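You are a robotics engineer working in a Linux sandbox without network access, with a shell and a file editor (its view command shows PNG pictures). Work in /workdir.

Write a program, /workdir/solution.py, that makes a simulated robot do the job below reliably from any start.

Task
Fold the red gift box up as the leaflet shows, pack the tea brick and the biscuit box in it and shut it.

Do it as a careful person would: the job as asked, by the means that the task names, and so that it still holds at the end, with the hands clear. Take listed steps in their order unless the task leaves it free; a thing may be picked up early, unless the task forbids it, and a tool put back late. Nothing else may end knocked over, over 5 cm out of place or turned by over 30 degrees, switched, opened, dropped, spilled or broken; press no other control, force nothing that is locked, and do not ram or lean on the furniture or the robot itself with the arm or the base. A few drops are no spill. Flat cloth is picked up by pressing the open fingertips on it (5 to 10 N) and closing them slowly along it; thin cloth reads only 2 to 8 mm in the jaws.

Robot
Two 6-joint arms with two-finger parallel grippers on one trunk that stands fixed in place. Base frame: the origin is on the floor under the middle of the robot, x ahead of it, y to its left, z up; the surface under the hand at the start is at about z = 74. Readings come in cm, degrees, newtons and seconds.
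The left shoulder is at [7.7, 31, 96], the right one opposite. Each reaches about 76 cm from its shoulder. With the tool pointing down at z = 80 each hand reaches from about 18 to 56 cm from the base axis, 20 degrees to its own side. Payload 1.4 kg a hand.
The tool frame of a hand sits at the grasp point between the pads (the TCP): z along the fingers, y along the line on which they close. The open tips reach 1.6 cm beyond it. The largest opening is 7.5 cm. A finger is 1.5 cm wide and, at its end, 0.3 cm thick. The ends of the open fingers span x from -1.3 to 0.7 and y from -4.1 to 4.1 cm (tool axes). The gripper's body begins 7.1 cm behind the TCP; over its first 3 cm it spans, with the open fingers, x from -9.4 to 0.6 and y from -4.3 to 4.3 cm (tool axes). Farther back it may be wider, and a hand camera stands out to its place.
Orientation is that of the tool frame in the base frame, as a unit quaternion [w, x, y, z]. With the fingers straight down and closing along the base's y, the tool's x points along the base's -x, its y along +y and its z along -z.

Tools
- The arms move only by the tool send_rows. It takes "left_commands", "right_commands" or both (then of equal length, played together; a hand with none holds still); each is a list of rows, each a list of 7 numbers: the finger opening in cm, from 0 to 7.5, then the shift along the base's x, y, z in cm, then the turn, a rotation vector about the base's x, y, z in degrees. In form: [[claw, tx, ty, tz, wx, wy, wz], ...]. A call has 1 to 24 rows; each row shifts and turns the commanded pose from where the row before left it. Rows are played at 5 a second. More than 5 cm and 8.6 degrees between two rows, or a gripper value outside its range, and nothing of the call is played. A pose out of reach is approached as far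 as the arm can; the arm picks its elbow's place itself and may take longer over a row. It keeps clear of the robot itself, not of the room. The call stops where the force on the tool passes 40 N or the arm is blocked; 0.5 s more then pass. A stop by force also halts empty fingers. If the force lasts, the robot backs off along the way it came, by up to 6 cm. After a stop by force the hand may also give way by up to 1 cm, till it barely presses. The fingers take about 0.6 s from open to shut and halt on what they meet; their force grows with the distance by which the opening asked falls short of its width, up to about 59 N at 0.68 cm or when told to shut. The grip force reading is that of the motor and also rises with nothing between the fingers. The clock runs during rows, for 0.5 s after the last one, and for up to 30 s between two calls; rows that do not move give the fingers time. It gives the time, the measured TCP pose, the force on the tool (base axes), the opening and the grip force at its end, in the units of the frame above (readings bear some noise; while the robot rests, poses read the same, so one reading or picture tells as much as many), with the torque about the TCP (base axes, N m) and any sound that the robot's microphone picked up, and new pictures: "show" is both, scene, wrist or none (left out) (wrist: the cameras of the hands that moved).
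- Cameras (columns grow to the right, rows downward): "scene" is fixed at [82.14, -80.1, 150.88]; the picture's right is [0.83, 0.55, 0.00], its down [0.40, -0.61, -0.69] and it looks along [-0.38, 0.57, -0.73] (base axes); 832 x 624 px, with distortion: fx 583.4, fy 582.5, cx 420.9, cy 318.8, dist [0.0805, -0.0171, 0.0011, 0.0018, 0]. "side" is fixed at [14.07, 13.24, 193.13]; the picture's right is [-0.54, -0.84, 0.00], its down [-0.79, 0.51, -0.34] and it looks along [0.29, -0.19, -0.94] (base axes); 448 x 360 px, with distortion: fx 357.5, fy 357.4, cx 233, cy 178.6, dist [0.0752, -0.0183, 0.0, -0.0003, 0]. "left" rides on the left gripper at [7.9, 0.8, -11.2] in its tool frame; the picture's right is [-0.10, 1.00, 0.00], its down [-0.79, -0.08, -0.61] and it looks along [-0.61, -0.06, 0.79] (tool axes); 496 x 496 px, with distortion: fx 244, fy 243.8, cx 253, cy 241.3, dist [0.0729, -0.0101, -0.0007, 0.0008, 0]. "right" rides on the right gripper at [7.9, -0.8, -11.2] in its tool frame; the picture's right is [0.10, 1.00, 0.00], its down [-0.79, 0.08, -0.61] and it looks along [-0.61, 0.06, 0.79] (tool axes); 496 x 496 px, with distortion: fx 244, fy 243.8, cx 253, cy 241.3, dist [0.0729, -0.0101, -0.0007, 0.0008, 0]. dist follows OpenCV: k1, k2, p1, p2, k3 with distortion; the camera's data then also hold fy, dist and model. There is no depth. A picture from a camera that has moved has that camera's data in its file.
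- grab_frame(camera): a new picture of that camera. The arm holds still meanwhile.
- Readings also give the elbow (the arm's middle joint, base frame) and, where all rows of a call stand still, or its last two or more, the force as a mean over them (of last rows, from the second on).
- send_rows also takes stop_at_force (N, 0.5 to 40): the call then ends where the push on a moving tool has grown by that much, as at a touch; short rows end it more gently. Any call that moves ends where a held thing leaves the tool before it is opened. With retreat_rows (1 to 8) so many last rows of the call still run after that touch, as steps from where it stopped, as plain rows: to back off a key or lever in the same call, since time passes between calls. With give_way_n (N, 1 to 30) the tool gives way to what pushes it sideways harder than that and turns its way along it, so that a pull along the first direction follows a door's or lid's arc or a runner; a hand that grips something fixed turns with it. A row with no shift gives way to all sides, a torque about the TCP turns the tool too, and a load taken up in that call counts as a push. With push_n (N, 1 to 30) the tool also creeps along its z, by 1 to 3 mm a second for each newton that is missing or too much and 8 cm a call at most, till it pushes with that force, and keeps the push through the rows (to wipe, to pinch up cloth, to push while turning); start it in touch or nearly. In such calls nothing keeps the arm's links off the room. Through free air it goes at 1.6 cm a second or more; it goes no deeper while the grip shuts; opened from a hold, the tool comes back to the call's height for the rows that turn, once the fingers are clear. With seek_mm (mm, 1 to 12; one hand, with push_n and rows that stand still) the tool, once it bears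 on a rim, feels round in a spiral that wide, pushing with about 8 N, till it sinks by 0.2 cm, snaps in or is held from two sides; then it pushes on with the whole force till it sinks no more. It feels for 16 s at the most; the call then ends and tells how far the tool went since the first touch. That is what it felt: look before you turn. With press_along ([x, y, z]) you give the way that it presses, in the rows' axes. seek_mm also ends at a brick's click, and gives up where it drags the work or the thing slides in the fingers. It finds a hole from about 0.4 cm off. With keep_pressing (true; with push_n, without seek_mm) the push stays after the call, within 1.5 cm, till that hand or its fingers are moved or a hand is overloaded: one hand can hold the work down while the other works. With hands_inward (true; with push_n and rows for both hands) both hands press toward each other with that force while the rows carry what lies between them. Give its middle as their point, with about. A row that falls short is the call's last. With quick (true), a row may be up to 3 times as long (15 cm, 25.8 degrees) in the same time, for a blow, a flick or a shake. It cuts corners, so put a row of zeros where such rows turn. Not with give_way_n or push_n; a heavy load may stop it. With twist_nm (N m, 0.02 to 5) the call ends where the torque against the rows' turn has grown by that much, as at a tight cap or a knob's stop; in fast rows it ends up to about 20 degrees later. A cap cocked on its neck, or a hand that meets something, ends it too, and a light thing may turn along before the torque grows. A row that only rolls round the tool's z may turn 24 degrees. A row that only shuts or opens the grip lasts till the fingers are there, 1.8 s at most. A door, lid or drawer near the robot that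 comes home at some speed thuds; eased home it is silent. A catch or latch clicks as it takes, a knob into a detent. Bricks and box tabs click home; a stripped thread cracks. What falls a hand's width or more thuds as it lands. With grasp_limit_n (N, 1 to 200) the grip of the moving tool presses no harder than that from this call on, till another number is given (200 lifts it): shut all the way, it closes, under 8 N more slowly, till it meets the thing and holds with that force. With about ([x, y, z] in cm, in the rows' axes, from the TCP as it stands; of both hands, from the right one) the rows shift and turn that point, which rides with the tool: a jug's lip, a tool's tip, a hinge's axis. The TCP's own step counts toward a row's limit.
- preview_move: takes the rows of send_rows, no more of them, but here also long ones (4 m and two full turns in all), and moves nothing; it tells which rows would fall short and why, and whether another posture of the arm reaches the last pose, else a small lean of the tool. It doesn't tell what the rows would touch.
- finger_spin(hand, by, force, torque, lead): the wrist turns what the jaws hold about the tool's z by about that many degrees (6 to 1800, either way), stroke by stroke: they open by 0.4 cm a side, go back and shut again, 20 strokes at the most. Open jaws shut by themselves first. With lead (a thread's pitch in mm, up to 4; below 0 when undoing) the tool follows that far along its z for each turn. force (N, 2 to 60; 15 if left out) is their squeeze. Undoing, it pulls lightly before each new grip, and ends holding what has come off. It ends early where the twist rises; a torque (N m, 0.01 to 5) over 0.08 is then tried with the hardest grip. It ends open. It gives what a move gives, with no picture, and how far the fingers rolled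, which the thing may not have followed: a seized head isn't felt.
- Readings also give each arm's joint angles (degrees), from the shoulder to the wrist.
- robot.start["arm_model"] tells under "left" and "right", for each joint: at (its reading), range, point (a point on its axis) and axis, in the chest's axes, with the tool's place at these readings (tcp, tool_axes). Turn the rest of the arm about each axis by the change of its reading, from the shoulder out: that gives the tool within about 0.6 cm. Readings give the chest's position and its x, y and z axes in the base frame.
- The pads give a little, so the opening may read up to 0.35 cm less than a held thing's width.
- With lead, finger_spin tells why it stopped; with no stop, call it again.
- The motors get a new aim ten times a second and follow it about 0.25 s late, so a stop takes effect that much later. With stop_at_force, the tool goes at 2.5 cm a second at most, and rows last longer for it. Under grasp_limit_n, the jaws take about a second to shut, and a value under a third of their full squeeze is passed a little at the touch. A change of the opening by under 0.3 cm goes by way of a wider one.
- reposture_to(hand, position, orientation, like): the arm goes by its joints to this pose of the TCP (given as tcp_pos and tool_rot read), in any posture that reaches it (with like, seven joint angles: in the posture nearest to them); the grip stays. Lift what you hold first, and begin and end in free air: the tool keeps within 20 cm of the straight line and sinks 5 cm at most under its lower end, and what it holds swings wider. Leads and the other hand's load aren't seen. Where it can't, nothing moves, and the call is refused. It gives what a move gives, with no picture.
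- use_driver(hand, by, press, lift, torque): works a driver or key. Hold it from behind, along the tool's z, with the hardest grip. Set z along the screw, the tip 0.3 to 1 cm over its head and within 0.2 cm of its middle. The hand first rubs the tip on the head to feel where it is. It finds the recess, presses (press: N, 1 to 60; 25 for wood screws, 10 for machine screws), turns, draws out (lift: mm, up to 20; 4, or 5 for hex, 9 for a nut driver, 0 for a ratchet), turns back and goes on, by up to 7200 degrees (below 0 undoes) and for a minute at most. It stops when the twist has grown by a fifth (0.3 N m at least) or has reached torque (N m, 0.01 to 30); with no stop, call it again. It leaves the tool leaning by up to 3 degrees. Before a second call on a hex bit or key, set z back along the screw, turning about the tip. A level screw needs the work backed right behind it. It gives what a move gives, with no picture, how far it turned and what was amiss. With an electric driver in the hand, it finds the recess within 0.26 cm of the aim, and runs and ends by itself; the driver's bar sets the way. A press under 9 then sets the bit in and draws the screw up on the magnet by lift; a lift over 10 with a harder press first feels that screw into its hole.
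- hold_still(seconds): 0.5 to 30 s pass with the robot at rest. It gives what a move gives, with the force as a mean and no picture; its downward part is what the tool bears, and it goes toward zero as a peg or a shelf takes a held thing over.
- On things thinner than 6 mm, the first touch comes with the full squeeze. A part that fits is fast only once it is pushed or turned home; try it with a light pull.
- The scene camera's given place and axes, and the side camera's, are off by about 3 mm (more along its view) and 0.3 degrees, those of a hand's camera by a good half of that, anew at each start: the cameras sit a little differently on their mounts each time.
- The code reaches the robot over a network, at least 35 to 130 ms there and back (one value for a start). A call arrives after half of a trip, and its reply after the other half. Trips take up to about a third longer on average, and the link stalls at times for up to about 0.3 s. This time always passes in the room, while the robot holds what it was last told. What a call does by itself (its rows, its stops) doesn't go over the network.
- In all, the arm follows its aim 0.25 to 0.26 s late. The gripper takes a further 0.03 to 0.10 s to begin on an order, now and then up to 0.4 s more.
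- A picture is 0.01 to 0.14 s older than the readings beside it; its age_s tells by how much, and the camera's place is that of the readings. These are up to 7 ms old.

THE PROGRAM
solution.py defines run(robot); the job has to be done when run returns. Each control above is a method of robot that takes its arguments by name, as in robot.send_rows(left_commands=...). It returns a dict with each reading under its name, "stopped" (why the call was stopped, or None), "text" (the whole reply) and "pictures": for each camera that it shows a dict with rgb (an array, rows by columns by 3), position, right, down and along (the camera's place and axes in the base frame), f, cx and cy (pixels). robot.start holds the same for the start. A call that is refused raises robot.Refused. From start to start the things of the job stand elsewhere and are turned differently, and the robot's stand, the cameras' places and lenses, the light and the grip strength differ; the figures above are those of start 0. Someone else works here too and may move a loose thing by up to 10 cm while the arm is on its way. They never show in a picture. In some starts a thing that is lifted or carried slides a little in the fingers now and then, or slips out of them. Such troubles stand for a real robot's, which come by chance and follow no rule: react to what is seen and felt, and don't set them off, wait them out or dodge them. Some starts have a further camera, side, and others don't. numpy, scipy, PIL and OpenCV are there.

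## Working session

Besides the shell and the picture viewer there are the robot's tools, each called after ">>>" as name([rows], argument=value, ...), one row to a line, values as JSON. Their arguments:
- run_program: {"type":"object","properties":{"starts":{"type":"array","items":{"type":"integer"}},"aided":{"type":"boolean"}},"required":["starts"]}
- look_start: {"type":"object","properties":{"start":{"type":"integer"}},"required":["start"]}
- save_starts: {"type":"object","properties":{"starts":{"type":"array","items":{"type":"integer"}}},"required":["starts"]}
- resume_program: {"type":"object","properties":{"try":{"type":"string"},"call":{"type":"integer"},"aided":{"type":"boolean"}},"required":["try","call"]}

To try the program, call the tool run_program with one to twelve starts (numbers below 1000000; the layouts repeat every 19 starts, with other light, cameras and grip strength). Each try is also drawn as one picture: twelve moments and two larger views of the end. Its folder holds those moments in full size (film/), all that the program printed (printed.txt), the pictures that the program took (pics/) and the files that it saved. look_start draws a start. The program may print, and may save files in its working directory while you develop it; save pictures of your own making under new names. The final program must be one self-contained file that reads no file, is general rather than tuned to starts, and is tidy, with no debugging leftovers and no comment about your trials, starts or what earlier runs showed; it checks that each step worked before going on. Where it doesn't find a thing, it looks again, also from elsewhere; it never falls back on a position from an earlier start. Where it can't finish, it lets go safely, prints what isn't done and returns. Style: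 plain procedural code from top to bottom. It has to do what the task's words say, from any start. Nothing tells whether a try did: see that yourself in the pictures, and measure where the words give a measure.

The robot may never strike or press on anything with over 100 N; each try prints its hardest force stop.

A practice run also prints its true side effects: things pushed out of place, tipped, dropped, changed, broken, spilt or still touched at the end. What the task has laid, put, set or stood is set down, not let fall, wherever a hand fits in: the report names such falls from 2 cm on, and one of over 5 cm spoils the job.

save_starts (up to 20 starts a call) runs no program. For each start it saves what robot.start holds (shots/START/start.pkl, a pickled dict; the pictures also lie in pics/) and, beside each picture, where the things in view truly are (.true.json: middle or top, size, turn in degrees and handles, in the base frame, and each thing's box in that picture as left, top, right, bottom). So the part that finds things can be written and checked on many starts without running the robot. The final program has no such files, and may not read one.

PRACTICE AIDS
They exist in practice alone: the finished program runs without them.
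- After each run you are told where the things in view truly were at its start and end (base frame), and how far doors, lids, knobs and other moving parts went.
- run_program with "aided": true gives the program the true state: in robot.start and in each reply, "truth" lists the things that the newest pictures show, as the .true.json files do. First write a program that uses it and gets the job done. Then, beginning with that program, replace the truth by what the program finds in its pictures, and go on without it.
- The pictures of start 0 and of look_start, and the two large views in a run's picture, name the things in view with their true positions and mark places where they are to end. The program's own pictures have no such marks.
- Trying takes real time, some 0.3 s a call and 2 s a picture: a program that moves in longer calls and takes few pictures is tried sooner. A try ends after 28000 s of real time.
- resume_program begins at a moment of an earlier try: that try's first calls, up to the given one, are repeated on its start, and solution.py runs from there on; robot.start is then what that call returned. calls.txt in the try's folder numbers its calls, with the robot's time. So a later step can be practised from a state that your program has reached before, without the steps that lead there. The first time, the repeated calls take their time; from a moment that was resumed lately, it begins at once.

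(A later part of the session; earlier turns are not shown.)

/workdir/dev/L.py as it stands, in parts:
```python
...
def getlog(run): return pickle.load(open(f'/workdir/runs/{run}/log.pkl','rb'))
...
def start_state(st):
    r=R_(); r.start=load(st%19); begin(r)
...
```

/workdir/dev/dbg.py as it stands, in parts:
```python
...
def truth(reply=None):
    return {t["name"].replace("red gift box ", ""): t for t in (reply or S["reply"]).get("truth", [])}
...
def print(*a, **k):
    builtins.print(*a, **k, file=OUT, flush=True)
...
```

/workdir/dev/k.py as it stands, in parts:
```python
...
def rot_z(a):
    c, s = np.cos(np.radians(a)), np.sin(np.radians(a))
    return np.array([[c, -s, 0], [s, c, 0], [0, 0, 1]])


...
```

```bash
cd /workdir && for s in 38 42 43; do echo "--- $s"; sed -n '/== shut_lid/,$p' runs/061_start$s/log.txt | cut -c1-190 | head -30; done; echo; sed -n '/== roll right/,/== pack/p' runs/061_start42/log.txt | cut -c1-150
```

```text
--- 38
== shut_lid left #338 t=718
   eased shut_lid 1402 left [ 22.  46.  33.  94.  67. -63.] 2.7
 #341 l [ 4.1 -1.5 18.1] [-0.   0.1 -0.2] [ 0.  0. -4.] F [ 6. -2.  5.] g4.61 tuck=93 B=84 lid=11 Rw=98 Lw=98 F=89
 #342 l [ 2.  -1.5 16.6] [ 0.4  0.2 -0.1] [ 1.  0. -5.] F [ 2. -1.  4.] g3.81 tuck=105 lid=19 B=84 Rw=98 Lw=98 F=89
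 #343 l [ 0.1 -1.5 14.8] [ 0.9  0.2 -0.2] [ 3. -0. -5.] F [ 2. -1.  4.] g3.95 tuck=115 lid=30 B=84 Rw=98 Lw=98 F=89
 #344 l [-1.4 -1.5 12.8] [0.8 0.2 0.4] [ 5.  0. -5.] F [ 1. -1.  5.] g3.97 tuck=115 lid=43 B=84 Rw=98 Lw=98 F=89
 #345 l [-2.2 -1.5 11.4] [0.7 0.3 0.3] [ 6. -0. -5.] F [-2. -0.  4.] g3.98 tuck=115 lid=54 B=84 Rw=98 F=89 Lw=98
 #346 l [-2.8 -1.5  9.9] [0.7 0.3 0.5] [ 6.  0. -4.] F [-3. -0.  3.] g4.02 tuck=115 lid=62 B=84 Rw=98 F=89 Lw=98
 #347 l [-2.8 -1.5  8.4] [0.8 0.2 0.5] [ 6. -0. -2.] F [-3. -1.  3.] g4.50 tuck=115 lid=70 B=84 F=89 Rw=98 Lw=97
 #349 l [-4.4 -1.7  8.3] [-0.1  0.4 -0.5] [-1.  0. -4.] F [-2.  1.  2.] g4.39 tuck=92 lid=84 F=89 B=85 Rw=98 Lw=97
 #350 l [-5.3 -1.6  8.4] [ 0.3  0.3 -0.5] [-1. -0. -4.] F [-1. -0.  2.] g6.07 tuck=89 lid=89 F=89 B=85 Rw=98 Lw=97
 #351 l [-5.3 -1.6  7.5] [ 0.3  0.3 -0.5] [-0.  0. -7.] F [-4.  1.  5.] g6.02 lid=98 tuck=81 F=89 B=85 Rw=98 Lw=97
 #353 l [-4.8 -1.6 10.1] [ 0.5 -0.1  0.3] [0. 0. 0.] F [ 0. -1. -1.] g6.07 lid=98 tuck=81 F=89 Rw=98 B=85 Lw=97
   doubt lid 92.7 0.0 -24.9 -67.1 -109.5 -134.0 -179.1 -217.6 -252.2 -268.6 Lw=97 Rw=98 
#355 look 0.75 [38.7 11.2 -3.8] ([38.5, 11.0], -4.0, 0) F 87/? B 87/? lid 93/? tuck 90/? LFe 87/90 LBe 93/90 Lo 91/90 Lt 90/91 Li 90/89 Lw 102/97 RFe 86/90 RBe 93/90 Ro 91/90 Rt 90/83 Ri 90/
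--- 42
== shut_lid left #364 t=747
   eased shut_lid 1402 left [ 22.  48.  28.  97.  69. -66.] 3.4
 #367 l [ 4.3 -1.6 18.1] [-0.1  0.1 -0. ] [ 0.  0. -4.] F [ 4. -0.  6.] g4.55 tuck=92 lid=12 B=84 Rw=98 Lw=98 F=89
 #368 l [ 2.3 -1.6 16.6] [0.4 0.2 0. ] [ 1.  0. -5.] F [ 6. -1.  5.] g3.80 tuck=105 lid=20 B=84 Rw=98 Lw=98 F=89
 #369 l [ 0.4 -1.6 14.8] [ 0.4  0.2 -0.1] [ 3.  0. -5.] F [ 0. -0.  4.] g4.01 tuck=110 lid=34 B=84 Rw=98 Lw=98 F=89
 #370 l [-1.1 -1.6 12.8] [0.8 0.4 0.3] [ 5. -0. -5.] F [ 1. -2.  3.] g3.93 tuck=115 lid=45 B=84 Rw=98 Lw=98 F=89
 #371 l [-1.9 -1.6 11.3] [0.8 0.3 0.5] [ 6. -0. -5.] F [-0. -0.  4.] g3.93 tuck=115 lid=54 B=84 Rw=98 F=89 Lw=98
 #372 l [-2.5 -1.6  9.9] [0.8 0.3 0.5] [ 6.  0. -4.] F [-3.  1.  5.] g4.02 tuck=115 lid=63 B=84 Rw=98 F=89 Lw=98
 #373 l [-2.6 -1.6  8.4] [0.8 0.3 0.6] [ 6.  0. -2.] F [-3. -0.  4.] g4.49 tuck=115 lid=72 F=89 B=84 Rw=98 Lw=98
 #374 l [-4.1 -1.7  8.3] [-0.4  0.3 -0.6] [-1. -0. -4.] F [-1. -1.  2.] g4.37 tuck=90 lid=88 F=89 B=84 Rw=98 Lw=98
 #375 l [-5.  -1.6  8.4] [-0.2  0.1 -0.2] [-1. -0. -4.] F [-2.  1.  5.] g5.98 tuck=89 lid=89 F=89 B=84 Rw=98 Lw=98
 #376 l [-5.  -1.6  7.5] [-0.   0.1  0.9] [-0. -0. -7.] F [-5.  3. 14.] g5.94 tuck=89 lid=89 F=89 B=84 Rw=98 Lw=98
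 #378 l [-4.5 -1.6 10.1] [-0.1  0.  -0.1] [0. 0. 0.] F [-0.  0. -2.] g5.98 lid=89 tuck=88 F=89 Rw=98 Lw=98 B=84
   doubt lid 95.3 0.0 -14.4 -42.1 -72.2 -107.2 -161.8 -202.8 -247.5 -282.3 Rw=98 Lw=98 
#380 look 0.61 [38.2 11.6 -3.9] ([38.1, 11.6], -4.0, 0) F 89/? B 85/? lid 95/? tuck 90/? LFe 87/90 LBe 93/90 Lo 90/90 Lt 90/87 Li 90/92 Lw 100/98 RFe 82/90 RBe 93/90 Ro 90/90 Rt 90/82 Ri 90/
--- 43
== shut_lid left #351 t=739
 #354 l [ 3.3 -1.5 17.8] [-0.1  0.2  0. ] [ 0. -0. -4.] F [ 1. -1.  6.] g4.54 tuck=90 B=86 lid=13 Rw=97 Lw=98 F=88
 #355 l [ 2.  -1.5 16.6] [ 0.1  0.2 -0.2] [ 1. -0. -5.] F [ 2. -1.  5.] g3.86 tuck=105 lid=19 B=86 Rw=97 Lw=98 F=88
 #356 l [ 0.1 -1.5 14.8] [ 0.3  0.3 -0.2] [ 3. -0. -5.] F [3. 0. 5.] g4.25 tuck=113 lid=29 B=86 Rw=97 Lw=98 F=88
 #357 l [-1.4 -1.5 12.8] [0.5 0.4 0.3] [ 5. -0. -5.] F [-1.  1.  7.] g3.88 tuck=115 lid=42 B=86 Rw=97 Lw=98 F=88
 #358 l [-2.2 -1.5 11.3] [0.6 0.5 0.5] [ 6. -0. -5.] F [-2. -0.  5.] g3.92 tuck=115 lid=54 B=85 Rw=97 F=88 Lw=98
 #359 l [-2.8 -1.5  9.9] [0.4 0.5 0.1] [ 6.  0. -4.] F [-3.  0.  4.] g4.31 tuck=114 lid=65 B=84 Rw=97 F=88 Lw=98
 #360 l [-2.8 -1.5  8.4] [0.6 0.4 0.1] [ 6.  0. -2.] F [-4. -1.  3.] g4.32 tuck=115 lid=76 B=84 F=88 Rw=97 Lw=98
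 #361 l [-4.4 -1.7  8.3] [-0.3  0.4 -0.8] [-1.  0. -4.] F [-1.  1.  1.] g4.31 tuck=90 lid=87 F=88 B=85 Rw=97 Lw=97
 #362 l [-5.3 -1.5  8.4] [ 0.1  0.5 -0.7] [-1.  0. -4.] F [-3.  1.  2.] g6.01 lid=90 tuck=88 F=87 B=85 Rw=97 Lw=97
 #363 l [-5.3 -1.5  7.5] [ 0.1  0.5 -0.4] [-0.  0. -7.] F [-2. -0.  7.] g5.97 lid=97 tuck=82 F=87 B=85 Rw=97 Lw=97
 #365 l [-4.9 -1.5 10.1] [0.1 0.1 0.1] [0. 0. 0.] F [-1.  0. -1.] g5.98 lid=97 tuck=82 F=87 Rw=97 B=85 Lw=97
   doubt lid 92.8 0.0 -18.9 -49.0 -84.3 -116.1 -164.1 -214.0 -261.6 -302.9 Rw=97 Lw=97 lid=97 
#367 look 0.68 [37.8 11.5 -2.6] ([37.2, 11.9], -3.0, 0) F 85/? B 87/? lid 93/97 tuck 90/? LFe 87/90 LBe 93/90 Lo 91/90 Lt 90/83 Li 90/96 Lw 99/97 RFe 85/90 RBe 95/? Ro 90/90 Rt 90/85 Ri 90/9

== roll right #237 t=487
   pinch back ear 19.0 B=44 Ri=17 Rt=13 Ro=50 
 #241 l [5.3 9.3 4.5] [-0.9  0.1 -0.6] [-2. -0. -3.] F [ 3. -1.  2.] g0.19 B=58 Ri=17 Rt=13 Ro=50
 #242 l [4.2 9.3 4.2] [-0.6  0.1 -0.6] [-0.  0. -3.] F [ 4. -0.  1.] g0.19 B=73 Ri=17 Rt=13
 #243 l [3.2 9.3 3.6] [-0.4  0.2 -0.4] [ 1.  0. -2.] F [0. 0. 3.] g0.19 B=87 Ri=17 Rt=13
#244 look 0.64 [37.2 10.5  1.8] ([37.2, 10.5], 2.0, 0) F 88/85 B 89/88 LFe 88/89 LBe 93/89 Lt 3/2 Li 8/8 RFe 88/? RBe 93/? Ro 50/? Rt 14/13 Ri 16/17
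 #247 r [-0.4 -8.   3.5] [0.1 0.2 0.3] [ 0.  1. -2.] F [-3. -5.  4.] g3.95 Ri=42 Rt=94 Ro=90 B=88
 #249 r [-0.6 -8.3  1.7] [ 0.3  0.2 -0.2] [-0.  1. -2.] F [-1.  0.  2.] g3.17 Ri=59 Ro=90 Rt=98 B=88
 #251 r [-0.4 -9.5  1.4] [0.2 0.5 0.2] [ 0.  0. -2.] F [1. 3. 2.] g0.90 Ro=90 Ri=110 Rt=70 B=88
 #252 r [-0.4 -9.5  1.4] [0.1 0.4 0. ] [  0.   0. -13.] F [-0.  1. 11.] g0.90 Ro=90 Ri=107 Rt=73 B=88
   ! heard click, click
 #253 r [-0.2 -9.7  1.4] [-0.1  0.1 -0.3] [ 0.  0. -3.] F [-2. -2.  2.] g1.31 Ro=90 Ri=100 Rt=80 B=88
 #256 r [-0.5 -9.4  7.1] [-0.4 -0.5 -0.4] [  0.   0. -14.] F [-1. -1. 16.] g0.00 Rt=81 Ri=99 Ro=90 B=88
#263 look 0.80 [37.4 10.7  1.7] ([37.3, 10.7], 2.0, 0) F 88/85 B 87/86 LFe 88/89 LBe 93/? Lt 3/? Li 8/8 RFe 88/90 RBe 93/90 Ro 90/90 Rt 90/81 Ri 90/99
== roll left #263 t=537
 #268 l [-1.2 11.3  7.3] [-0.2 -0.4 -0.3] [-0. -4. -5.] F [0. 1. 4.] g7.51 Lt=34 Lo=90 Li=27
 #270 l [-0.4  8.   3.5] [-0.1 -0.1 -0.2] [-0. -1. -2.] F [-3.  3.  4.] g3.95 Li=51 Lo=90 Lt=91 B=84
 #272 l [-0.5  8.3  1.7] [ 0.  -0.  -0.1] [ 0. -1. -2.] F [ 0. -0.  4.] g3.14 Li=67 Lo=90 Lt=91 B=84
 #275 l [-0.4  9.5  1.4] [ 0.  -0.   0.2] [ 0.  0. -2.] F [ 0. -1.  2.] g0.93 Lo=90 Li=111 Lt=69
   ! heard click, click
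 #276 l [-0.4  9.5  1.4] [-0.1 -0.1 -0.1] [  0.   0. -13.] F [-1. -0. 12.] g0.95 Lo=90 Li=100 Lt=80
 #277 l [-0.4  9.6  1.4] [-0.3  0.  -0.2] [ 0.  0. -3.] F [-1.  0.  0.] g1.33 Lo=90 Li=99 Lt=80
 #280 l [-0.4  9.5  7.1] [-0.6 -0.  -0. ] [  0.   0. -14.] F [-4.  1. 23.] g0.01 Lt=87 Li=92 Lo=90
#284 look 0.80 [37.5 10.6  1.4] ([37.4, 10.7], 2.0, 0) F 88/? B 85/? LFe 88/90 LBe 93/90 Lo 91/90 Lt 90/87 Li 90/92 RFe 88/90 RBe 93/90 Ro 90/90 Rt 90
== pack tea brick #284 t=580
```

```bash
cd /workdir && for s in 38 42 43; do echo "--- $s"; sed -n '/== pack tea/,/== crease_wing left/p' runs/061_start$s/log.txt | cut -c1-130 | head -40; done; cat > /tmp/p2.py <<'E'
exec(open('/workdir/dev/L.py').read())
for run in sys.argv[1:]:
    start_state(int(run.split('start')[1])); L=getlog(run); last=None; out=[]
    for i,l in enumerate(L):
        T=truth(l['r']); b=T.get('red gift box'); t=T.get('biscuit box')
        if b and t and abs(t['centre'][1]-b['centre'][1])<6 and t['centre'][2]<76 and i>200:
            p=rot_z(-b['yaw']-90)@(np.array(t['centre'])-b['centre']); v=(round(p[0],1),round(p[1],1))
            if v!=last: out.append('%d:%.1f,%.1f'%(i+1,*v)); last=v
    print(run,*out)
E
python3 /tmp/p2.py 061_start38 061_start42 061_start43 060_start23
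```

```text
--- 38
== pack tea brick #259 t=556
#260 tea brick 0.91 [46.  47.5 -0.3] [0.  0.5 0.7]
 #262 l [ 5.4 36.1  0.9] [-0.3 -0.1 -0.4] [0. 0. 0.] F [0. 1. 1.] g7.48 F=87
 #264 l [ 5.4 36.1  2.4] [-0.9 -0.3 -0.9] [0. 0. 0.] F [-0. -0. -4.] g5.13 
#266 look 0.87 [38.8 11.7 -2.7] ([38.6, 11.5], -3.0, 0) F 86/87 B 89/88 LFe 88/90 LBe 93/90 Lo 90/90 Lt 90/90 Li 90/90 RFe 87/? RB
   in hand 0.5 0.1 0.2 -0.2 64.7 F=87 B=88 
 #268 l [0.3 2.8 4.9] [-0.7  0.2 -0.7] [0. 0. 0.] F [1. 1. 1.] g5.13 F=87 B=88
 #270 l [0.3 3.  1.1] [-0.4  0.2 -0.3] [ 0.  0. -2.] F [-2.  1.  5.] g5.13 F=87 B=88
#273 look 0.91 [38.8 11.7 -2.8] ([38.6, 11.5], -3.0, 0) F 86/? B 89/? LFe 88/90 LBe 93/90 Lo 90/90 Lt 90/90 Li 90/90 RFe 87/90 RBe
tea brick (array([0.16, 3.03, 1.3 ]), -3.0, 0)
== pack biscuit box #273 t=582
#274 biscuit box 0.80 [ 44.9 -42.7  -0. ] [ 0.   0.1 -0. ]
 #276 r [  8.8 -54.    0.9] [-0.4  0.  -0.3] [0. 0. 0.] F [-0. -0.  2.] g7.49 F=87 B=88
 #278 r [  8.8 -54.    2.4] [-0.5 -0.  -0.5] [0. 0. 0.] F [-0. -0. -3.] g4.59 F=87 B=88
#280 look 0.86 [38.8 11.7 -2.9] ([38.6, 11.5], -3.0, 0) F 86/87 B 89/88 LFe 88/? LBe 93/? Lo 91/? Lt 90/90 Li 90/90 RFe 87/90 RBe 
   in hand 0.7 0.0 -0.1 -0.1 79.4 F=87 B=88 
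 #282 r [-0.3 -3.4  5.1] [-0.2 -0.3 -0.3] [0. 0. 0.] F [-0.  1. -0.] g4.59 F=87 B=88
 #284 r [-0.3 -3.4  1.3] [-0.4 -0.7 -0.5] [ 0.  0. -2.] F [-2. -3.  4.] g4.59 F=87 B=88
#287 look 0.77 [38.8 11.7 -2.9] ([38.6, 11.4], -3.0, 0) F 86/? B 89/? LFe 88/90 LBe 93/90 Lo 91/90 Lt 90/90 Li 90/90 RFe 87/90 RBe
biscuit box (array([-0.47, -4.25,  1.2 ]), 177.0, 0)
== crease_wing left #287 t=609
--- 42
== pack tea brick #284 t=580
#285 tea brick 0.89 [45.8 47.5 -0.1] [ 0.   0.3 -0.1]
 #287 l [ 9.2 36.6  0.9] [-0.2  0.1 -0.2] [0. 0. 0.] F [-0.  1.  1.] g7.50 F=85 B=84
 #289 l [ 9.2 36.6  2.4] [-0.9 -0.2 -0.7] [0. 0. 0.] F [ 3.  1. -2.] g5.16 F=85
#291 look 0.86 [37.5 10.7  1.6] ([37.4, 10.7], 2.0, 0) F 88/85 B 85/84 LFe 88/90 LBe 93/90 Lo 90/90 Lt 90/87 Li 90/92 RFe 88/? RBe
   in hand 0.3 0.1 -0.1 0.2 72.2 F=85 B=84 
 #293 l [0.3 2.8 5.1] [-0.6  0.3 -0.5] [0. 0. 0.] F [-2. -0.  1.] g5.16 F=85 B=84
 #295 l [0.4 3.  1.3] [-0.4  0.3 -0.3] [ 0.  0. -2.] F [-2.  0.  5.] g5.16 F=85 B=84
#298 look 0.83 [37.5 10.6  1.4] ([37.4, 10.7], 2.0, 0) F 89/? B 85/? LFe 88/90 LBe 93/90 Lo 90/90 Lt 90/87 Li 90/92 RFe 88/90 RBe 
tea brick (array([0.19, 3.36, 1.3 ]), -179.0, 0)
== pack biscuit box #298 t=606
#299 biscuit box 0.89 [ 44.9 -42.7  -0.2] [ 0.  -0.  -0.2]
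 #301 r [  6.1 -53.6   0.9] [-0.3 -0.2 -0.4] [0. 0. 0.] F [ 0. -0.  1.] g7.46 F=85 B=84
 #303 r [  6.1 -53.6   2.4] [-0.4 -0.2 -0.5] [0. 0. 0.] F [ 2.  1. -4.] g4.60 F=85 B=84
#305 look 0.82 [37.5 10.6  1.3] ([37.4, 10.7], 2.0, 0) F 89/85 B 85/84 LFe 88/? LBe 93/? Lo 90/? Lt 90/87 Li 90/92 RFe 88/90 RBe 9
   in hand 0.8 -0.0 0.0 -0.4 83.3 F=85 B=84 
 #307 r [-0.5 -3.4  5. ] [-0.3 -0.4 -0.6] [0. 0. 0.] F [-0.  0.  0.] g4.60 F=85 B=84
 #309 r [-0.5 -3.4  1.2] [-0.4 -0.6 -0.5] [ 0.  0. -2.] F [-2. -4.  4.] g4.60 F=85 B=84
#312 look 0.70 [37.4 10.5  1.8] ([37.3, 10.4], 2.0, 0) F 89/? B 85/? LFe 88/90 LBe 93/90 Lo 90/90 Lt 90/87 Li 90/92 RFe 87/90 RBe 
biscuit box (array([-0.51, -3.94,  1.2 ]), 2.0, 0)
== crease_wing left #312 t=634
--- 43
== pack tea brick #271 t=573
#272 tea brick 0.88 [46.3 47.5 -0.3] [ 0.5 -0.2 -0.3]
 #274 l [ 5.1 37.   0.9] [-0.2 -0.  -0.3] [0. 0. 0.] F [ 0. -0. -0.] g7.48 F=87 B=88
 #276 l [ 5.2 37.   2.4] [-0.6 -0.3 -0.8] [0. 0. 0.] F [ 1.  0. -3.] g5.13 F=87
#278 look 0.86 [38.3 11.  -4.6] ([37.7, 11.5], -5.0, 0) F 85/87 B 89/88 LFe 87/90 LBe 93/90 Lo 90/90 Lt 90/81 Li 90/99 RFe 87/? RB
   in hand 0.3 0.1 0.0 0.5 67.7 F=87 B=88 
 #280 l [0.2 2.8 5. ] [-0.6  0.4 -0.6] [0. 0. 0.] F [-0.  0.  1.] g5.13 F=87 B=88
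 #282 l [0.3 3.  1.2] [-0.4  0.3 -0.2] [ 0.  0. -2.] F [-3.  0.  6.] g5.13 F=87 B=88
#285 look 0.91 [38.2 11.1 -4.4] ([37.7, 11.5], -5.0, 0) F 85/? B 89/? LFe 87/90 LBe 93/90 Lo 90/90 Lt 90/81 Li 90/99 RFe 87/90 RBe
tea brick (array([-0.29,  3.72,  1.3 ]), 175.0, 0)
== pack biscuit box #285 t=599
#286 biscuit box 0.88 [ 45.2 -42.8   0.3] [ 0.5 -0.6  0.3]
 #288 r [ 11.1 -53.1   0.9] [-0.5  0.1 -0.5] [0. 0. 0.] F [-0. -1.  2.] g7.46 F=87 B=88
 #290 r [ 11.1 -53.1   2.4] [-0.7  0.2 -0.7] [0. 0. 0.] F [ 0. -1. -2.] g4.55 F=87 B=88
#292 look 0.79 [38.1 10.9 -4.9] ([37.7, 11.5], -5.0, 0) F 85/87 B 89/88 LFe 87/? LBe 93/? Lo 90/? Lt 90/81 Li 90/99 RFe 87/90 RBe 
   in hand 1.0 0.0 0.1 -1.0 80.4 F=87 B=88 
 #294 r [-0.4 -3.4  4.9] [-0.6 -0.2 -0.7] [0. 0. 0.] F [0. 0. 1.] g4.55 F=87 B=88
 #296 r [-0.4 -3.4  1.1] [-0.7 -0.4 -0.5] [ 0.  0. -2.] F [ 0. -1.  5.] g4.55 F=87 B=88
#299 look 0.87 [38.  11.  -4.5] ([37.5, 11.3], -4.0, 0) F 85/? B 89/? LFe 87/90 LBe 93/90 Lo 90/90 Lt 90/81 Li 90/99 RFe 86/90 RBe
biscuit box (array([-0.95, -3.55,  1.2 ]), -4.0, 0)
== crease_wing left #299 t=626
061_start38 284:-0.3,-4.0 285:-0.3,-3.9 290:-0.4,-3.9 291:-0.4,-4.0 299:-0.5,-3.9 300:-0.4,-3.9 303:-0.3,-3.9 304:-0.4,-4.0 308:-0.1,-3.9 311:-0.1,-4.0 313:-0.2,-3.9 314:-0.1,-3.9 315:-0.2,-3.9 316:-0.1,-3.9 317:-0.2,-3.9 320:-0.1,-3.9 325:-0.3,-4.0 331:-0.2,-4.0 333:-0.3,-4.0 336:-0.2,-3.9 340:-0.1,-4.0 343:-0.2,-3.9 347:-0.3,-4.0 348:-0.2,-4.0 350:-0.1,-4.0 351:0.1,-4.0
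061_start42 309:-0.4,-4.1 310:-0.4,-3.9 315:-0.3,-4.0 316:-0.4,-4.0 324:-0.5,-4.0 328:-0.4,-4.0 351:-0.5,-4.1 352:-0.5,-4.0 358:-0.5,-4.1 362:-0.5,-4.0 369:-0.5,-4.1 370:-0.4,-4.1 372:-0.5,-4.1 373:-0.5,-4.2 374:-0.5,-4.1 375:-0.4,-4.1
061_start43 296:-0.5,-4.0 297:-0.4,-3.8 302:-0.4,-3.9 303:-0.4,-3.8 304:-0.3,-3.8 307:-0.3,-3.9 311:-0.4,-3.9 312:-0.3,-3.9 315:-0.4,-3.8 316:-0.4,-3.9 319:-0.4,-3.8 320:-0.1,-3.9 321:-0.1,-3.8 332:0.0,-3.9 333:0.0,-3.8 346:-0.1,-3.8 349:0.1,-3.8 359:0.1,-3.9 360:0.1,-3.8 361:0.0,-3.8 362:0.2,-3.9
060_start23 272:-0.4,-3.8 273:-0.3,-3.8 283:-0.4,-3.9 284:-0.3,-3.8 286:-0.4,-3.8 290:-0.4,-3.9 291:-0.4,-3.8 295:-0.2,-3.8 296:-0.4,-3.8 300:-0.3,-3.8 308:-0.2,-3.9 313:-0.3,-3.8 318:-0.4,-3.8 320:-0.3,-3.8 322:-0.3,-3.9 324:-0.3,-3.8 332:-0.2,-3.9 335:-0.3,-3.9 337:-0.2,-3.9 339:-0.0,-3.9 340:0.1,-3.9
```

```bash
cd /workdir && for s in 44 38 42; do echo "--- $s"; sed -n '/== crease_front_wall/,/== crease_back_wall/p' runs/061_start$s/log.txt | sed 's/[LR][tiB]e\?=[-0-9]* *//g; s/[LR][tiB]e\? [-0-9/?]* *//g' | cut -c1-170 | grep -v '^ #.*F=[1-9][0-9] ' | head -40; done
```

```text
--- 44
== crease_front_wall left #127 t=246
 #140 l [-1.2  4.9  5.7] [1.4 0.  0.1] [ 9. -1. -7.] F [-7.  1.  1.] g7.49 F=115 B=3 RFe=1 
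 #141 l [0.1 4.8 5.2] [0.9 0.1 0.1] [ 6. -1. -5.] F [-5.  0.  2.] g7.49 F=124 B=3 
 #142 l [1.2 4.8 4.4] [0.6 0.1 0.1] [ 6. -1. -6.] F [-3. -0.  5.] g7.49 F=137 LFe=-3 RFe=-3 B=3 
 #143 l [2.  4.8 3.4] [0.1 0.2 0.6] [  5.  -1. -10.] F [-6.  4. 14.] g7.49 F=143 LFe=-14 RFe=-14 B=3 
 #144 l [2.  4.8 3.4] [0.3 0.1 0.3] [  6.  -2. -13.] F [-7.  4. 16.] g7.49 F=147 LFe=-26 RFe=-26 B=3 
   doubt front 86.6 0.0 -49.6 -168.9 -292.2 -392.6 -470.3 -521.3 -547.3 -543.6 LFe=-27 RFe=-27 F=91 3
#148 look 0.78 [38.5 10.9 -1.4] ([37.9, 10.6], -1.0, 3) F 86/91 LFe -19/-27 RFe -17/-27 
== crease_front_ear left #148 t=286
   pinch left front ear 20.0 LFe=23 RFe=-27 F=92 B=2 1
   pinch left front ear 22.0 LFe=154 F=91 RFe=-27 B=2 
   doubt left front ear 88.2 0.0 0.0 0.0 0.0 0.0 0.0 0.0 0.0 9.5 RFe=-27 LFe=91 F=92 2
#161 look 0.83 [37.8 11.2  1. ] ([37.2, 10.9], 1.0, 2) F 86/92 LFe 88/91 RFe -18/-27 
== crease_front_ear right #161 t=331
   pinch right front ear 20.0 RFe=24 LFe=91 F=92 B=2 1
   pinch right front ear 20.0 RFe=153 LFe=91 F=91 B=2 
   doubt right front ear 88.2 0.0 0.0 0.0 0.0 0.0 0.0 0.0 0.0 7.8 RFe=91 LFe=91 F=91 2
#174 look 0.88 [37.3 10.9 -0.6] ([36.7, 10.6], -1.0, 2) F 85/91 LFe 88/91 RFe 88/91 
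== crease_back_wall left #174 t=377
--- 38
== crease_front_wall left #127 t=263
 #140 l [-1.2  4.9  5.7] [ 0.4 -0.1  0. ] [ 6. -0. -3.] F [-7.  1.  2.] g7.47 F=106 B=2 RFe=1 
 #141 l [0.1 4.8 5.2] [ 0.3 -0.   0. ] [ 4.  0. -3.] F [-7.  1.  4.] g7.46 F=120 B=2 RFe=1 
 #142 l [1.2 4.8 4.4] [ 0.3  0.  -0.1] [ 4.  0. -5.] F [-7. -1.  5.] g7.46 F=135 LFe=-1 RFe=-1 B=2 
 #143 l [2.  4.8 3.4] [-0.2  0.1  0.5] [ 4.  1. -8.] F [-5.  0. 12.] g7.46 F=140 LFe=-10 RFe=-10 B=2 
 #144 l [2.  4.8 3.4] [-0.   0.1  0.2] [  5.  -0. -11.] F [-7.  2. 14.] g7.46 F=144 LFe=-19 RFe=-19 B=2 
   doubt front 86.6 0.0 -66.0 -180.7 -305.5 -421.2 -513.9 -579.2 -612.3 -619.0 LFe=-13 RFe=-13 F=87 2
#148 look 0.86 [39.  11.3 -1.4] ([38.8, 11.1], -2.0, 2) F 87/87 LFe -11/-13 RFe -11/-13 
== crease_front_ear left #148 t=300
   pinch left front ear 18.0 LFe=22 RFe=-13 F=91 B=2 
   pinch left front ear 19.0 LFe=153 F=91 RFe=-13 B=2 
   doubt left front ear 88.2 0.0 0.0 0.0 0.0 0.0 0.0 0.0 0.0 6.6 RFe=-13 LFe=90 F=88 2
#161 look 0.91 [38.6 11.6 -0.1] ([38.4, 11.3], 0.0, 2) F 87/88 LFe 88/90 RFe -11/-13 
== crease_front_ear right #161 t=345
   pinch right front ear 17.0 RFe=23 LFe=90 F=91 B=2 
   pinch right front ear 17.0 RFe=153 LFe=90 F=92 B=2 
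   doubt right front ear 88.2 0.0 0.0 0.0 0.0 0.0 0.0 0.0 0.0 7.7 RFe=90 LFe=90 F=88 1
#174 look 0.93 [38.1 11.4 -1.6] ([38.0, 11.1], -2.0, 1) F 86/88 LFe 88/90 RFe 88/90 
== crease_back_wall left #174 t=389
--- 42
== crease_front_wall left #152 t=280
 #165 l [-1.2  4.8  5.7] [ 0.8 -0.1  0.3] [ 6. -1. -3.] F [-7.  2.  2.] g7.52 F=109 B=3 RFe=1 
 #166 l [0.1 4.8 5.2] [ 0.5 -0.1  0.2] [ 4. -1. -4.] F [-4.  0.  2.] g7.52 F=121 B=3 
 #167 l [1.2 4.8 4.4] [-0.3 -0.  -0.6] [ 4. -1. -6.] F [-6.  1.  2.] g7.52 F=134 B=3 
 #168 l [2.  4.8 3.4] [-0.8  0.1  0. ] [ 4.  0. -8.] F [-8.  1. 13.] g7.52 F=139 LFe=-7 RFe=-7 B=3 
 #169 l [2.  4.8 3.4] [-0.7  0.1 -0.1] [ 6. -0. -9.] F [-3.  2. 10.] g7.52 F=142 LFe=-14 RFe=-14 B=3 
   doubt front 86.6 0.0 -77.3 -197.7 -321.7 -433.2 -521.0 -580.2 -608.8 -606.0 RFe=-5 LFe=-5 F=85 3
#173 look 0.84 [38.9 10.4 -0.6] ([38.9, 10.4], -1.0, 3) F 88/85 LFe -4/-5 RFe -5/-5 
== crease_front_ear left #173 t=319
   pinch left front ear 20.0 LFe=21 RFe=-5 F=91 B=3 1
   pinch left front ear 20.0 LFe=152 RFe=-5 F=90 B=3 
   doubt left front ear 88.2 0.0 0.0 0.0 0.0 0.0 0.0 0.0 0.0 2.0 RFe=-5 LFe=90 F=85 3
#186 look 0.87 [38.7 10.6  0.2] ([38.6, 10.6], 0.0, 3) F 87/85 LFe 88/90 RFe -4/-5 
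== crease_front_ear right #186 t=364
   pinch right front ear 22.0 RFe=22 LFe=90 F=91 B=3 1
   pinch right front ear 22.0 RFe=152 LFe=90 F=91 B=3 
   doubt right front ear 88.2 0.0 0.0 0.0 0.0 0.0 0.0 0.0 0.0 6.0 RFe=90 LFe=90 F=85 3
#199 look 0.88 [38.4 10.4 -0.8] ([38.3, 10.4], -1.0, 3) F 86/85 LFe 88/90 RFe 88/90 
== crease_back_wall left #199 t=409
```

```bash
cd /workdir && grep -H ': ' runs/059*/log.txt runs/060*/log.txt runs/061*/log.txt runs/062*/log.txt | cut -c1-220 | head -30; sed -n '1,/== pry sides/p' runs/061_start38/log.txt | grep -v 'shares\|look' | cut -c1-150 | head -50
```

```text
runs/060_start21/log.txt:TROUBLE row 2 (row 2: the arm would meet the robot's body; short by 0.3 cm and 0.0 degrees)
runs/060_start22/log.txt:tea brick: the fingers missed the tea brick
runs/060_start23/log.txt:biscuit box: the fingers missed the biscuit box
runs/060_start36/log.txt:TROUBLE stopped in row 2 (right hand): the force on the tool passed its limit at 40 N (the readings are from after the stop); the commanded pose is now the measured one
runs/061_start40/log.txt:tea brick: the fingers missed the tea brick
runs/061_start40/log.txt:back: the left hand is held back
runs/061_start43/log.txt:tea brick: stopped in row 8 (left hand): the held thing left the tool; the commanded pose is now the measured one
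runs/062_start22/log.txt:biscuit box: the fingers missed the biscuit box
   round blank 80.5 35.0 -2.5 -28.0  
 #1 l [-13.3  31.4  24.7] [ 0.1  0.  -0.1] [0. 0. 0.] F [-2. -1. -2.] g0.01 
 #2 l [-13.3  31.4  24.7] [0.3 0.1 0.3] [0. 0. 0.] F [-0.  0. -2.] g0.01 
   round tea brick 82.4 66.5 19.0 -10.0  
#14 tea brick 0.83 [ 66.1  18.6 -10.7] [-0.2  0.3  0.3]
 #16 l [17.2 32.5  0.9] [ 0.  -0.2 -0.1] [0. 0. 0.] F [-1. -0.  1.] g7.46 
 #18 l [17.2 32.5  2.4] [-0.4 -0.3 -1.5] [0. 0. 0.] F [-1.  1. -4.] g5.12 
   round biscuit box 94.8 54.0 -39.0 -80.0  
#25 biscuit box 0.79 [ 54.2 -39.  -82.1] [-0.2  0.  -0.1]
 #27 r [ 33.8 -23.8   0.9] [-0.1  0.   0.1] [0. 0. 0.] F [-0.  0.  2.] g7.51 
 #29 r [ 33.8 -23.8   2.4] [-0.7 -0.4 -0.8] [0. 0. 0.] F [-0. -1. -4.] g4.59 
== pry sides #34 t=79grep: runs/059*/log.txt: No such file or directory
```

```bash
cd /workdir && for p in "060_start22 tea brick: the" "060_start23 biscuit box: the" "061_start40 tea brick: the" "062_start22 biscuit box: the" "061_start43 tea brick: stop"; do set -- $p; echo "--- $1"; grep -B4 -A6 -m1 "$2 $3 $4" runs/$1/log.txt | cut -c1-150 | grep -v shares; done; grep -B9 -A14 'back: the left' runs/061_start40/log.txt | cut -c1-200
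```

```text
--- 060_start22
   round tea brick 92.9 50.5 18.5 -70.0  
#13 tea brick 0.87 [ 50.9  17.9 -70.6] [-0.2 -0.3  0.4]
 #15 l [31.  19.5  0.9] [-0.3 -0.  -0.1] [0. 0. 0.] F [-1. -0.  1.] g7.47 
 #17 l [31.  19.5  2.4] [-0.4  0.  -0.3] [0. 0. 0.] F [ 0. -0. -2.] g0.01 
tea brick: the fingers missed the tea brick
   round tea brick 93.1 57.5 15.0 -90.0  
#21 tea brick 0.77 [ 57.7  14.8 -86.1] [-0.2 -0.2 -0.1]
 #23 l [35.1 13.3  0.9] [-0.   0.1  0.1] [0. 0. 0.] F [1. 0. 0.] g7.52 
 #25 l [35.1 13.3  2.4] [-0.2  0.2 -0.3] [0. 0. 0.] F [ 1. -0. -2.] g5.16 
   round biscuit box 94.4 43.0 -45.0 50.0  
#32 biscuit box 0.89 [ 42.9 -45.1  45.6] [-0.2 -0.5  0.6]
--- 060_start23
   round biscuit box 95.3 55.5 -35.5 40.0  
#24 biscuit box 0.56 [ 55.1 -37.5  33.6] [1.4 0.9 0.6]
 #26 r [ 17.2 -26.3   0.9] [-0.   0.   0.1] [0. 0. 0.] F [1. 1. 2.] g7.51 
 #28 r [ 17.2 -26.3   2.4] [-0.4 -0.1 -0.6] [0. 0. 0.] F [-2.  1. -3.] g0.01 
biscuit box: the fingers missed the biscuit box
   round biscuit box 92.6 51.0 -43.0 40.0  
#32 biscuit box 0.92 [ 50.9 -43.3  33. ] [ 0.2 -0.2 -0. ]
 #34 r [ 13.1 -32.2   0.9] [-0.2  0.1 -0.2] [0. 0. 0.] F [-1.  0.  1.] g7.51 
 #36 r [ 13.1 -32.2   2.4] [-0.6  0.1 -0.8] [0. 0. 0.] F [-3.  2. -2.] g4.58 
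   ends 8.3 15.0 14.0 13.0  
#42 look 0.75 [ 38.7 -10.7  -1.7] ([38.5, -10.7], -2.0, 0) 
--- 061_start40
   round tea brick 92.8 54.5 25.5 10.0  
#14 tea brick 0.94 [54.7 25.3 13.2] [0.5 0.2 0.2]
 #16 l [21.5 30.7  0.9] [-0.1  0.1 -0.1] [0. 0. 0.] F [0. 1. 0.] g7.50 
 #18 l [21.5 30.6  2.4] [-0.4  0.2 -0.5] [0. 0. 0.] F [ 0.  0. -1.] g0.00 
tea brick: the fingers missed the tea brick
   round tea brick 95.7 47.0 30.5 0.0  
#22 tea brick 0.93 [47.2 30.2  0.3] [0.5 0.1 0.3]
 #24 l [13.4 34.4  0.9] [-0.2  0.  -0.1] [0. 0. 0.] F [ 0. -1.  1.] g7.46 
 #26 l [13.4 34.4  2.4] [-0.6 -0.1 -0.3] [0. 0. 0.] F [-1. -1. -4.] g5.16 
   round biscuit box 90.8 41.5 -29.5 10.0  
#33 biscuit box 0.88 [ 41.8 -29.3  13.1] [ 0.2 -0.4  0.1]
--- 062_start22
   round biscuit box 94.3 43.0 -45.0 50.0  
#24 biscuit box 0.89 [ 43.  -45.1  45.6] [-0.1 -0.5  0.6]
 #26 r [ -9.1 -29.6   0.9] [-0.1  0.2  1. ] [0. 0. 0.] F [-1.  3.  8.] g7.49 
 #28 r [ -9.2 -29.6   2.4] [-0.2  0.3 -0.2] [0. 0. 0.] F [-1.  0. -2.] g0.01 
biscuit box: the fingers missed the biscuit box
   round biscuit box 93.7 44.0 -49.0 50.0  
#32 biscuit box 0.88 [ 43.8 -49.3  47.7] [-0.2 -0.5 -0.3]
 #34 r [-10.7 -33.6   0.9] [-0.   0.1  0. ] [0. 0. 0.] F [0. 0. 1.] g7.50 
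 #36 r [-10.7 -33.6   2.4] [-0.2  0.5 -0.4] [0. 0. 0.] F [ 1.  0. -2.] g4.59 
   ends 8.3 15.0 18.0 17.0  
#42 look 0.87 [ 35.  -15.1  32. ] ([35.1, -14.7], 32.0, 0) 
--- 061_start43
   round tea brick 92.0 53.0 30.5 -60.0  
#14 tea brick 0.82 [ 53.3  30.  -54.5] [ 0.2 -0.5  0.5]
 #16 l [-5.8 42.1  0.9] [-0.1  0.  -0.2] [0. 0. 0.] F [-1.  0.  2.] g7.49 
 #18 l [-5.8 42.1  2.4] [-0.7 -0.4 -1.1] [0. 0. 0.] F [-2. -1. -3.] g5.12 
tea brick: stopped in row 8 (left hand): the held thing left the tool; the commanded pose is now the measured one
   round tea brick 94.8 52.0 33.0 -50.0  
#23 tea brick 0.83 [ 51.8  32.8 -45.8] [ 0.1 -0.5  0.2]
 #25 l [-8.4 43.9  0.9] [ 0.2 -0.2 -0.1] [0. 0. 0.] F [0. 1. 1.] g7.51 
 #27 l [-8.4 43.9  2.4] [-0.2 -0.4 -0.8] [0. 0. 0.] F [-0.  1. -4.] g5.14 
   round biscuit box 96.7 54.0 -43.5 -40.0  
#34 biscuit box 0.86 [ 54.  -43.8 -40.6] [ 0.2 -1.   0.4]
 #222 l [5.5 9.3 4.6] [-0.4  0.2 -0.1] [ -3.  -0. -11.] F [ 0.  1. 12.] g0.21 LBe=90 RFe=89 RBe=90 LFe=90 F=88 Lt=3 B=58 Rt=3 Li=12
   free LBe=90 RFe=89 F=88 RBe=90 B=26 LFe=90 Rt=3 Lt=3 Ri=42 
   eased grip_ear 1014 left [ 11.  84.  14. 103.  88.   7.] 6.8
   eased grip_ear 1015 left [ 11.  83.  14. 100.  88.   7.] 3.4
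   eased grip_ear 1015 left [ 11.  84.  14. 103.  88.   7.] 6.8
   pinch back ear 21.0 LBe=89 RFe=89 F=88 RBe=90 B=26 Rt=3 LFe=90 Lt=3 
 #228 l [6.7 9.5 4.5] [ 4.  -0.5  3. ] [-2.  0. -2.] F [3. 0. 9.] g0.21 LBe=88 RFe=89 F=88 RBe=90 LFe=90 B=46 Rt=3 Lt=3
 #229 l [5.3 9.3 4.5] [ 2.  -0.1  1.7] [ -5.   0. -10.] F [ 3. -0. 16.] g0.21 LBe=89 RFe=89 RBe=90 F=88 LFe=90 B=61 Lt=3 Rt=3
 #230 l [4.1 9.3 4.2] [0.  0.4 0.3] [ -4.  -0. -15.] F [-3.  2. 21.] g0.21 LBe=90 RFe=89 RBe=90 LFe=90 F=88 Lt=3 B=76 Rt=3 Li=12
back: the left hand is held back
   doubt back 33.0 0.0 83.6 212.4 312.7 Ri=42 Li=12 RFe=77 LFe=90 Rt=3 Lt=3 LBe=89 RBe=90 F=86 25
#233 look 0.45 [39.1 11.2 -2.1] ([39.1, 11.1], -2.0, 25) F 86/86 LFe 88/90 LBe 94/89 Lt 3/3 Li 15/12 RFe 88/77 RBe 93/90 Rt 3/3 Ri 42/42
== crease_back_wall left #233 t=470
   pinch back ear 23.0 LBe=90 RFe=77 F=86 RBe=90 B=25 Rt=3 Lt=3 LFe=90 
 #241 l [8.3 9.3 3.9] [ 3.4 -0.6  3.2] [-2.  0.  0.] F [ 6. -1.  7.] g0.23 LBe=89 RFe=77 RBe=90 F=86 B=46 Rt=3 LFe=90 Lt=3
 #242 l [6.9 9.3 4.5] [-0.2  0.1  0.2] [-4.  0. -8.] F [ 3.  1. 10.] g0.23 LBe=90 RFe=77 RBe=90 F=86 LFe=90 B=62 Lt=3 Rt=3
 #243 l [5.5 9.3 4.6] [-0.5  0.2 -0.2] [ -2.  -0. -11.] F [ 1.  1. 11.] g0.23 LBe=90 RFe=77 RBe=90 LFe=90 F=86 B=81 Lt=3 Rt=3 Li=12
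   free LBe=90 RFe=77 F=86 RBe=90 B=38 LFe=90 Rt=3 Lt=3 
   pinch back ear 18.0 LBe=89 RFe=77 F=86 RBe=90 B=36 Rt=3 LFe=90 Lt=3 
 #249 l [6.7 9.5 4.5] [ 2.7 -0.6  1.7] [-2. -0. -2.] F [ 6. -1.  6.] g0.18 LBe=88 RFe=77 RBe=90 F=85 LFe=90 B=55 Lt=3 Rt=3 Li=12
 #250 l [5.3 9.3 4.5] [ 0.8 -0.   0.1] [-4.  0. -6.] F [ 6. -1.  4.] g0.18 LBe=88 RFe=77 RBe=90 LFe=90 F=85 Lt=3 B=71 Rt=3 Li=12
 #251 l [4.1 9.3 4.2] [-0.8  0.5 -0.9] [-4.  0. -6.] F [ 8. -0.  1.] g0.18 LBe=87 RFe=77 RBe=90 LFe=90 F=85 Lt=3 B=86 Rt=3 Li=12
 #252 l [3.  9.3 3.5] [-0.1  0.6 -0.3] [-3.  0. -4.] F [5. 1. 4.] g0.24 LBe=86 RFe=77 RBe=90 LFe=90 F=85 Lt=3 B=92 Lw=-1 Rt=3 Li=12
   free LBe=89 RFe=77 F=85 RBe=90 Lw=-1 B=46 LFe=90 Rt=3 Lt=3 
```

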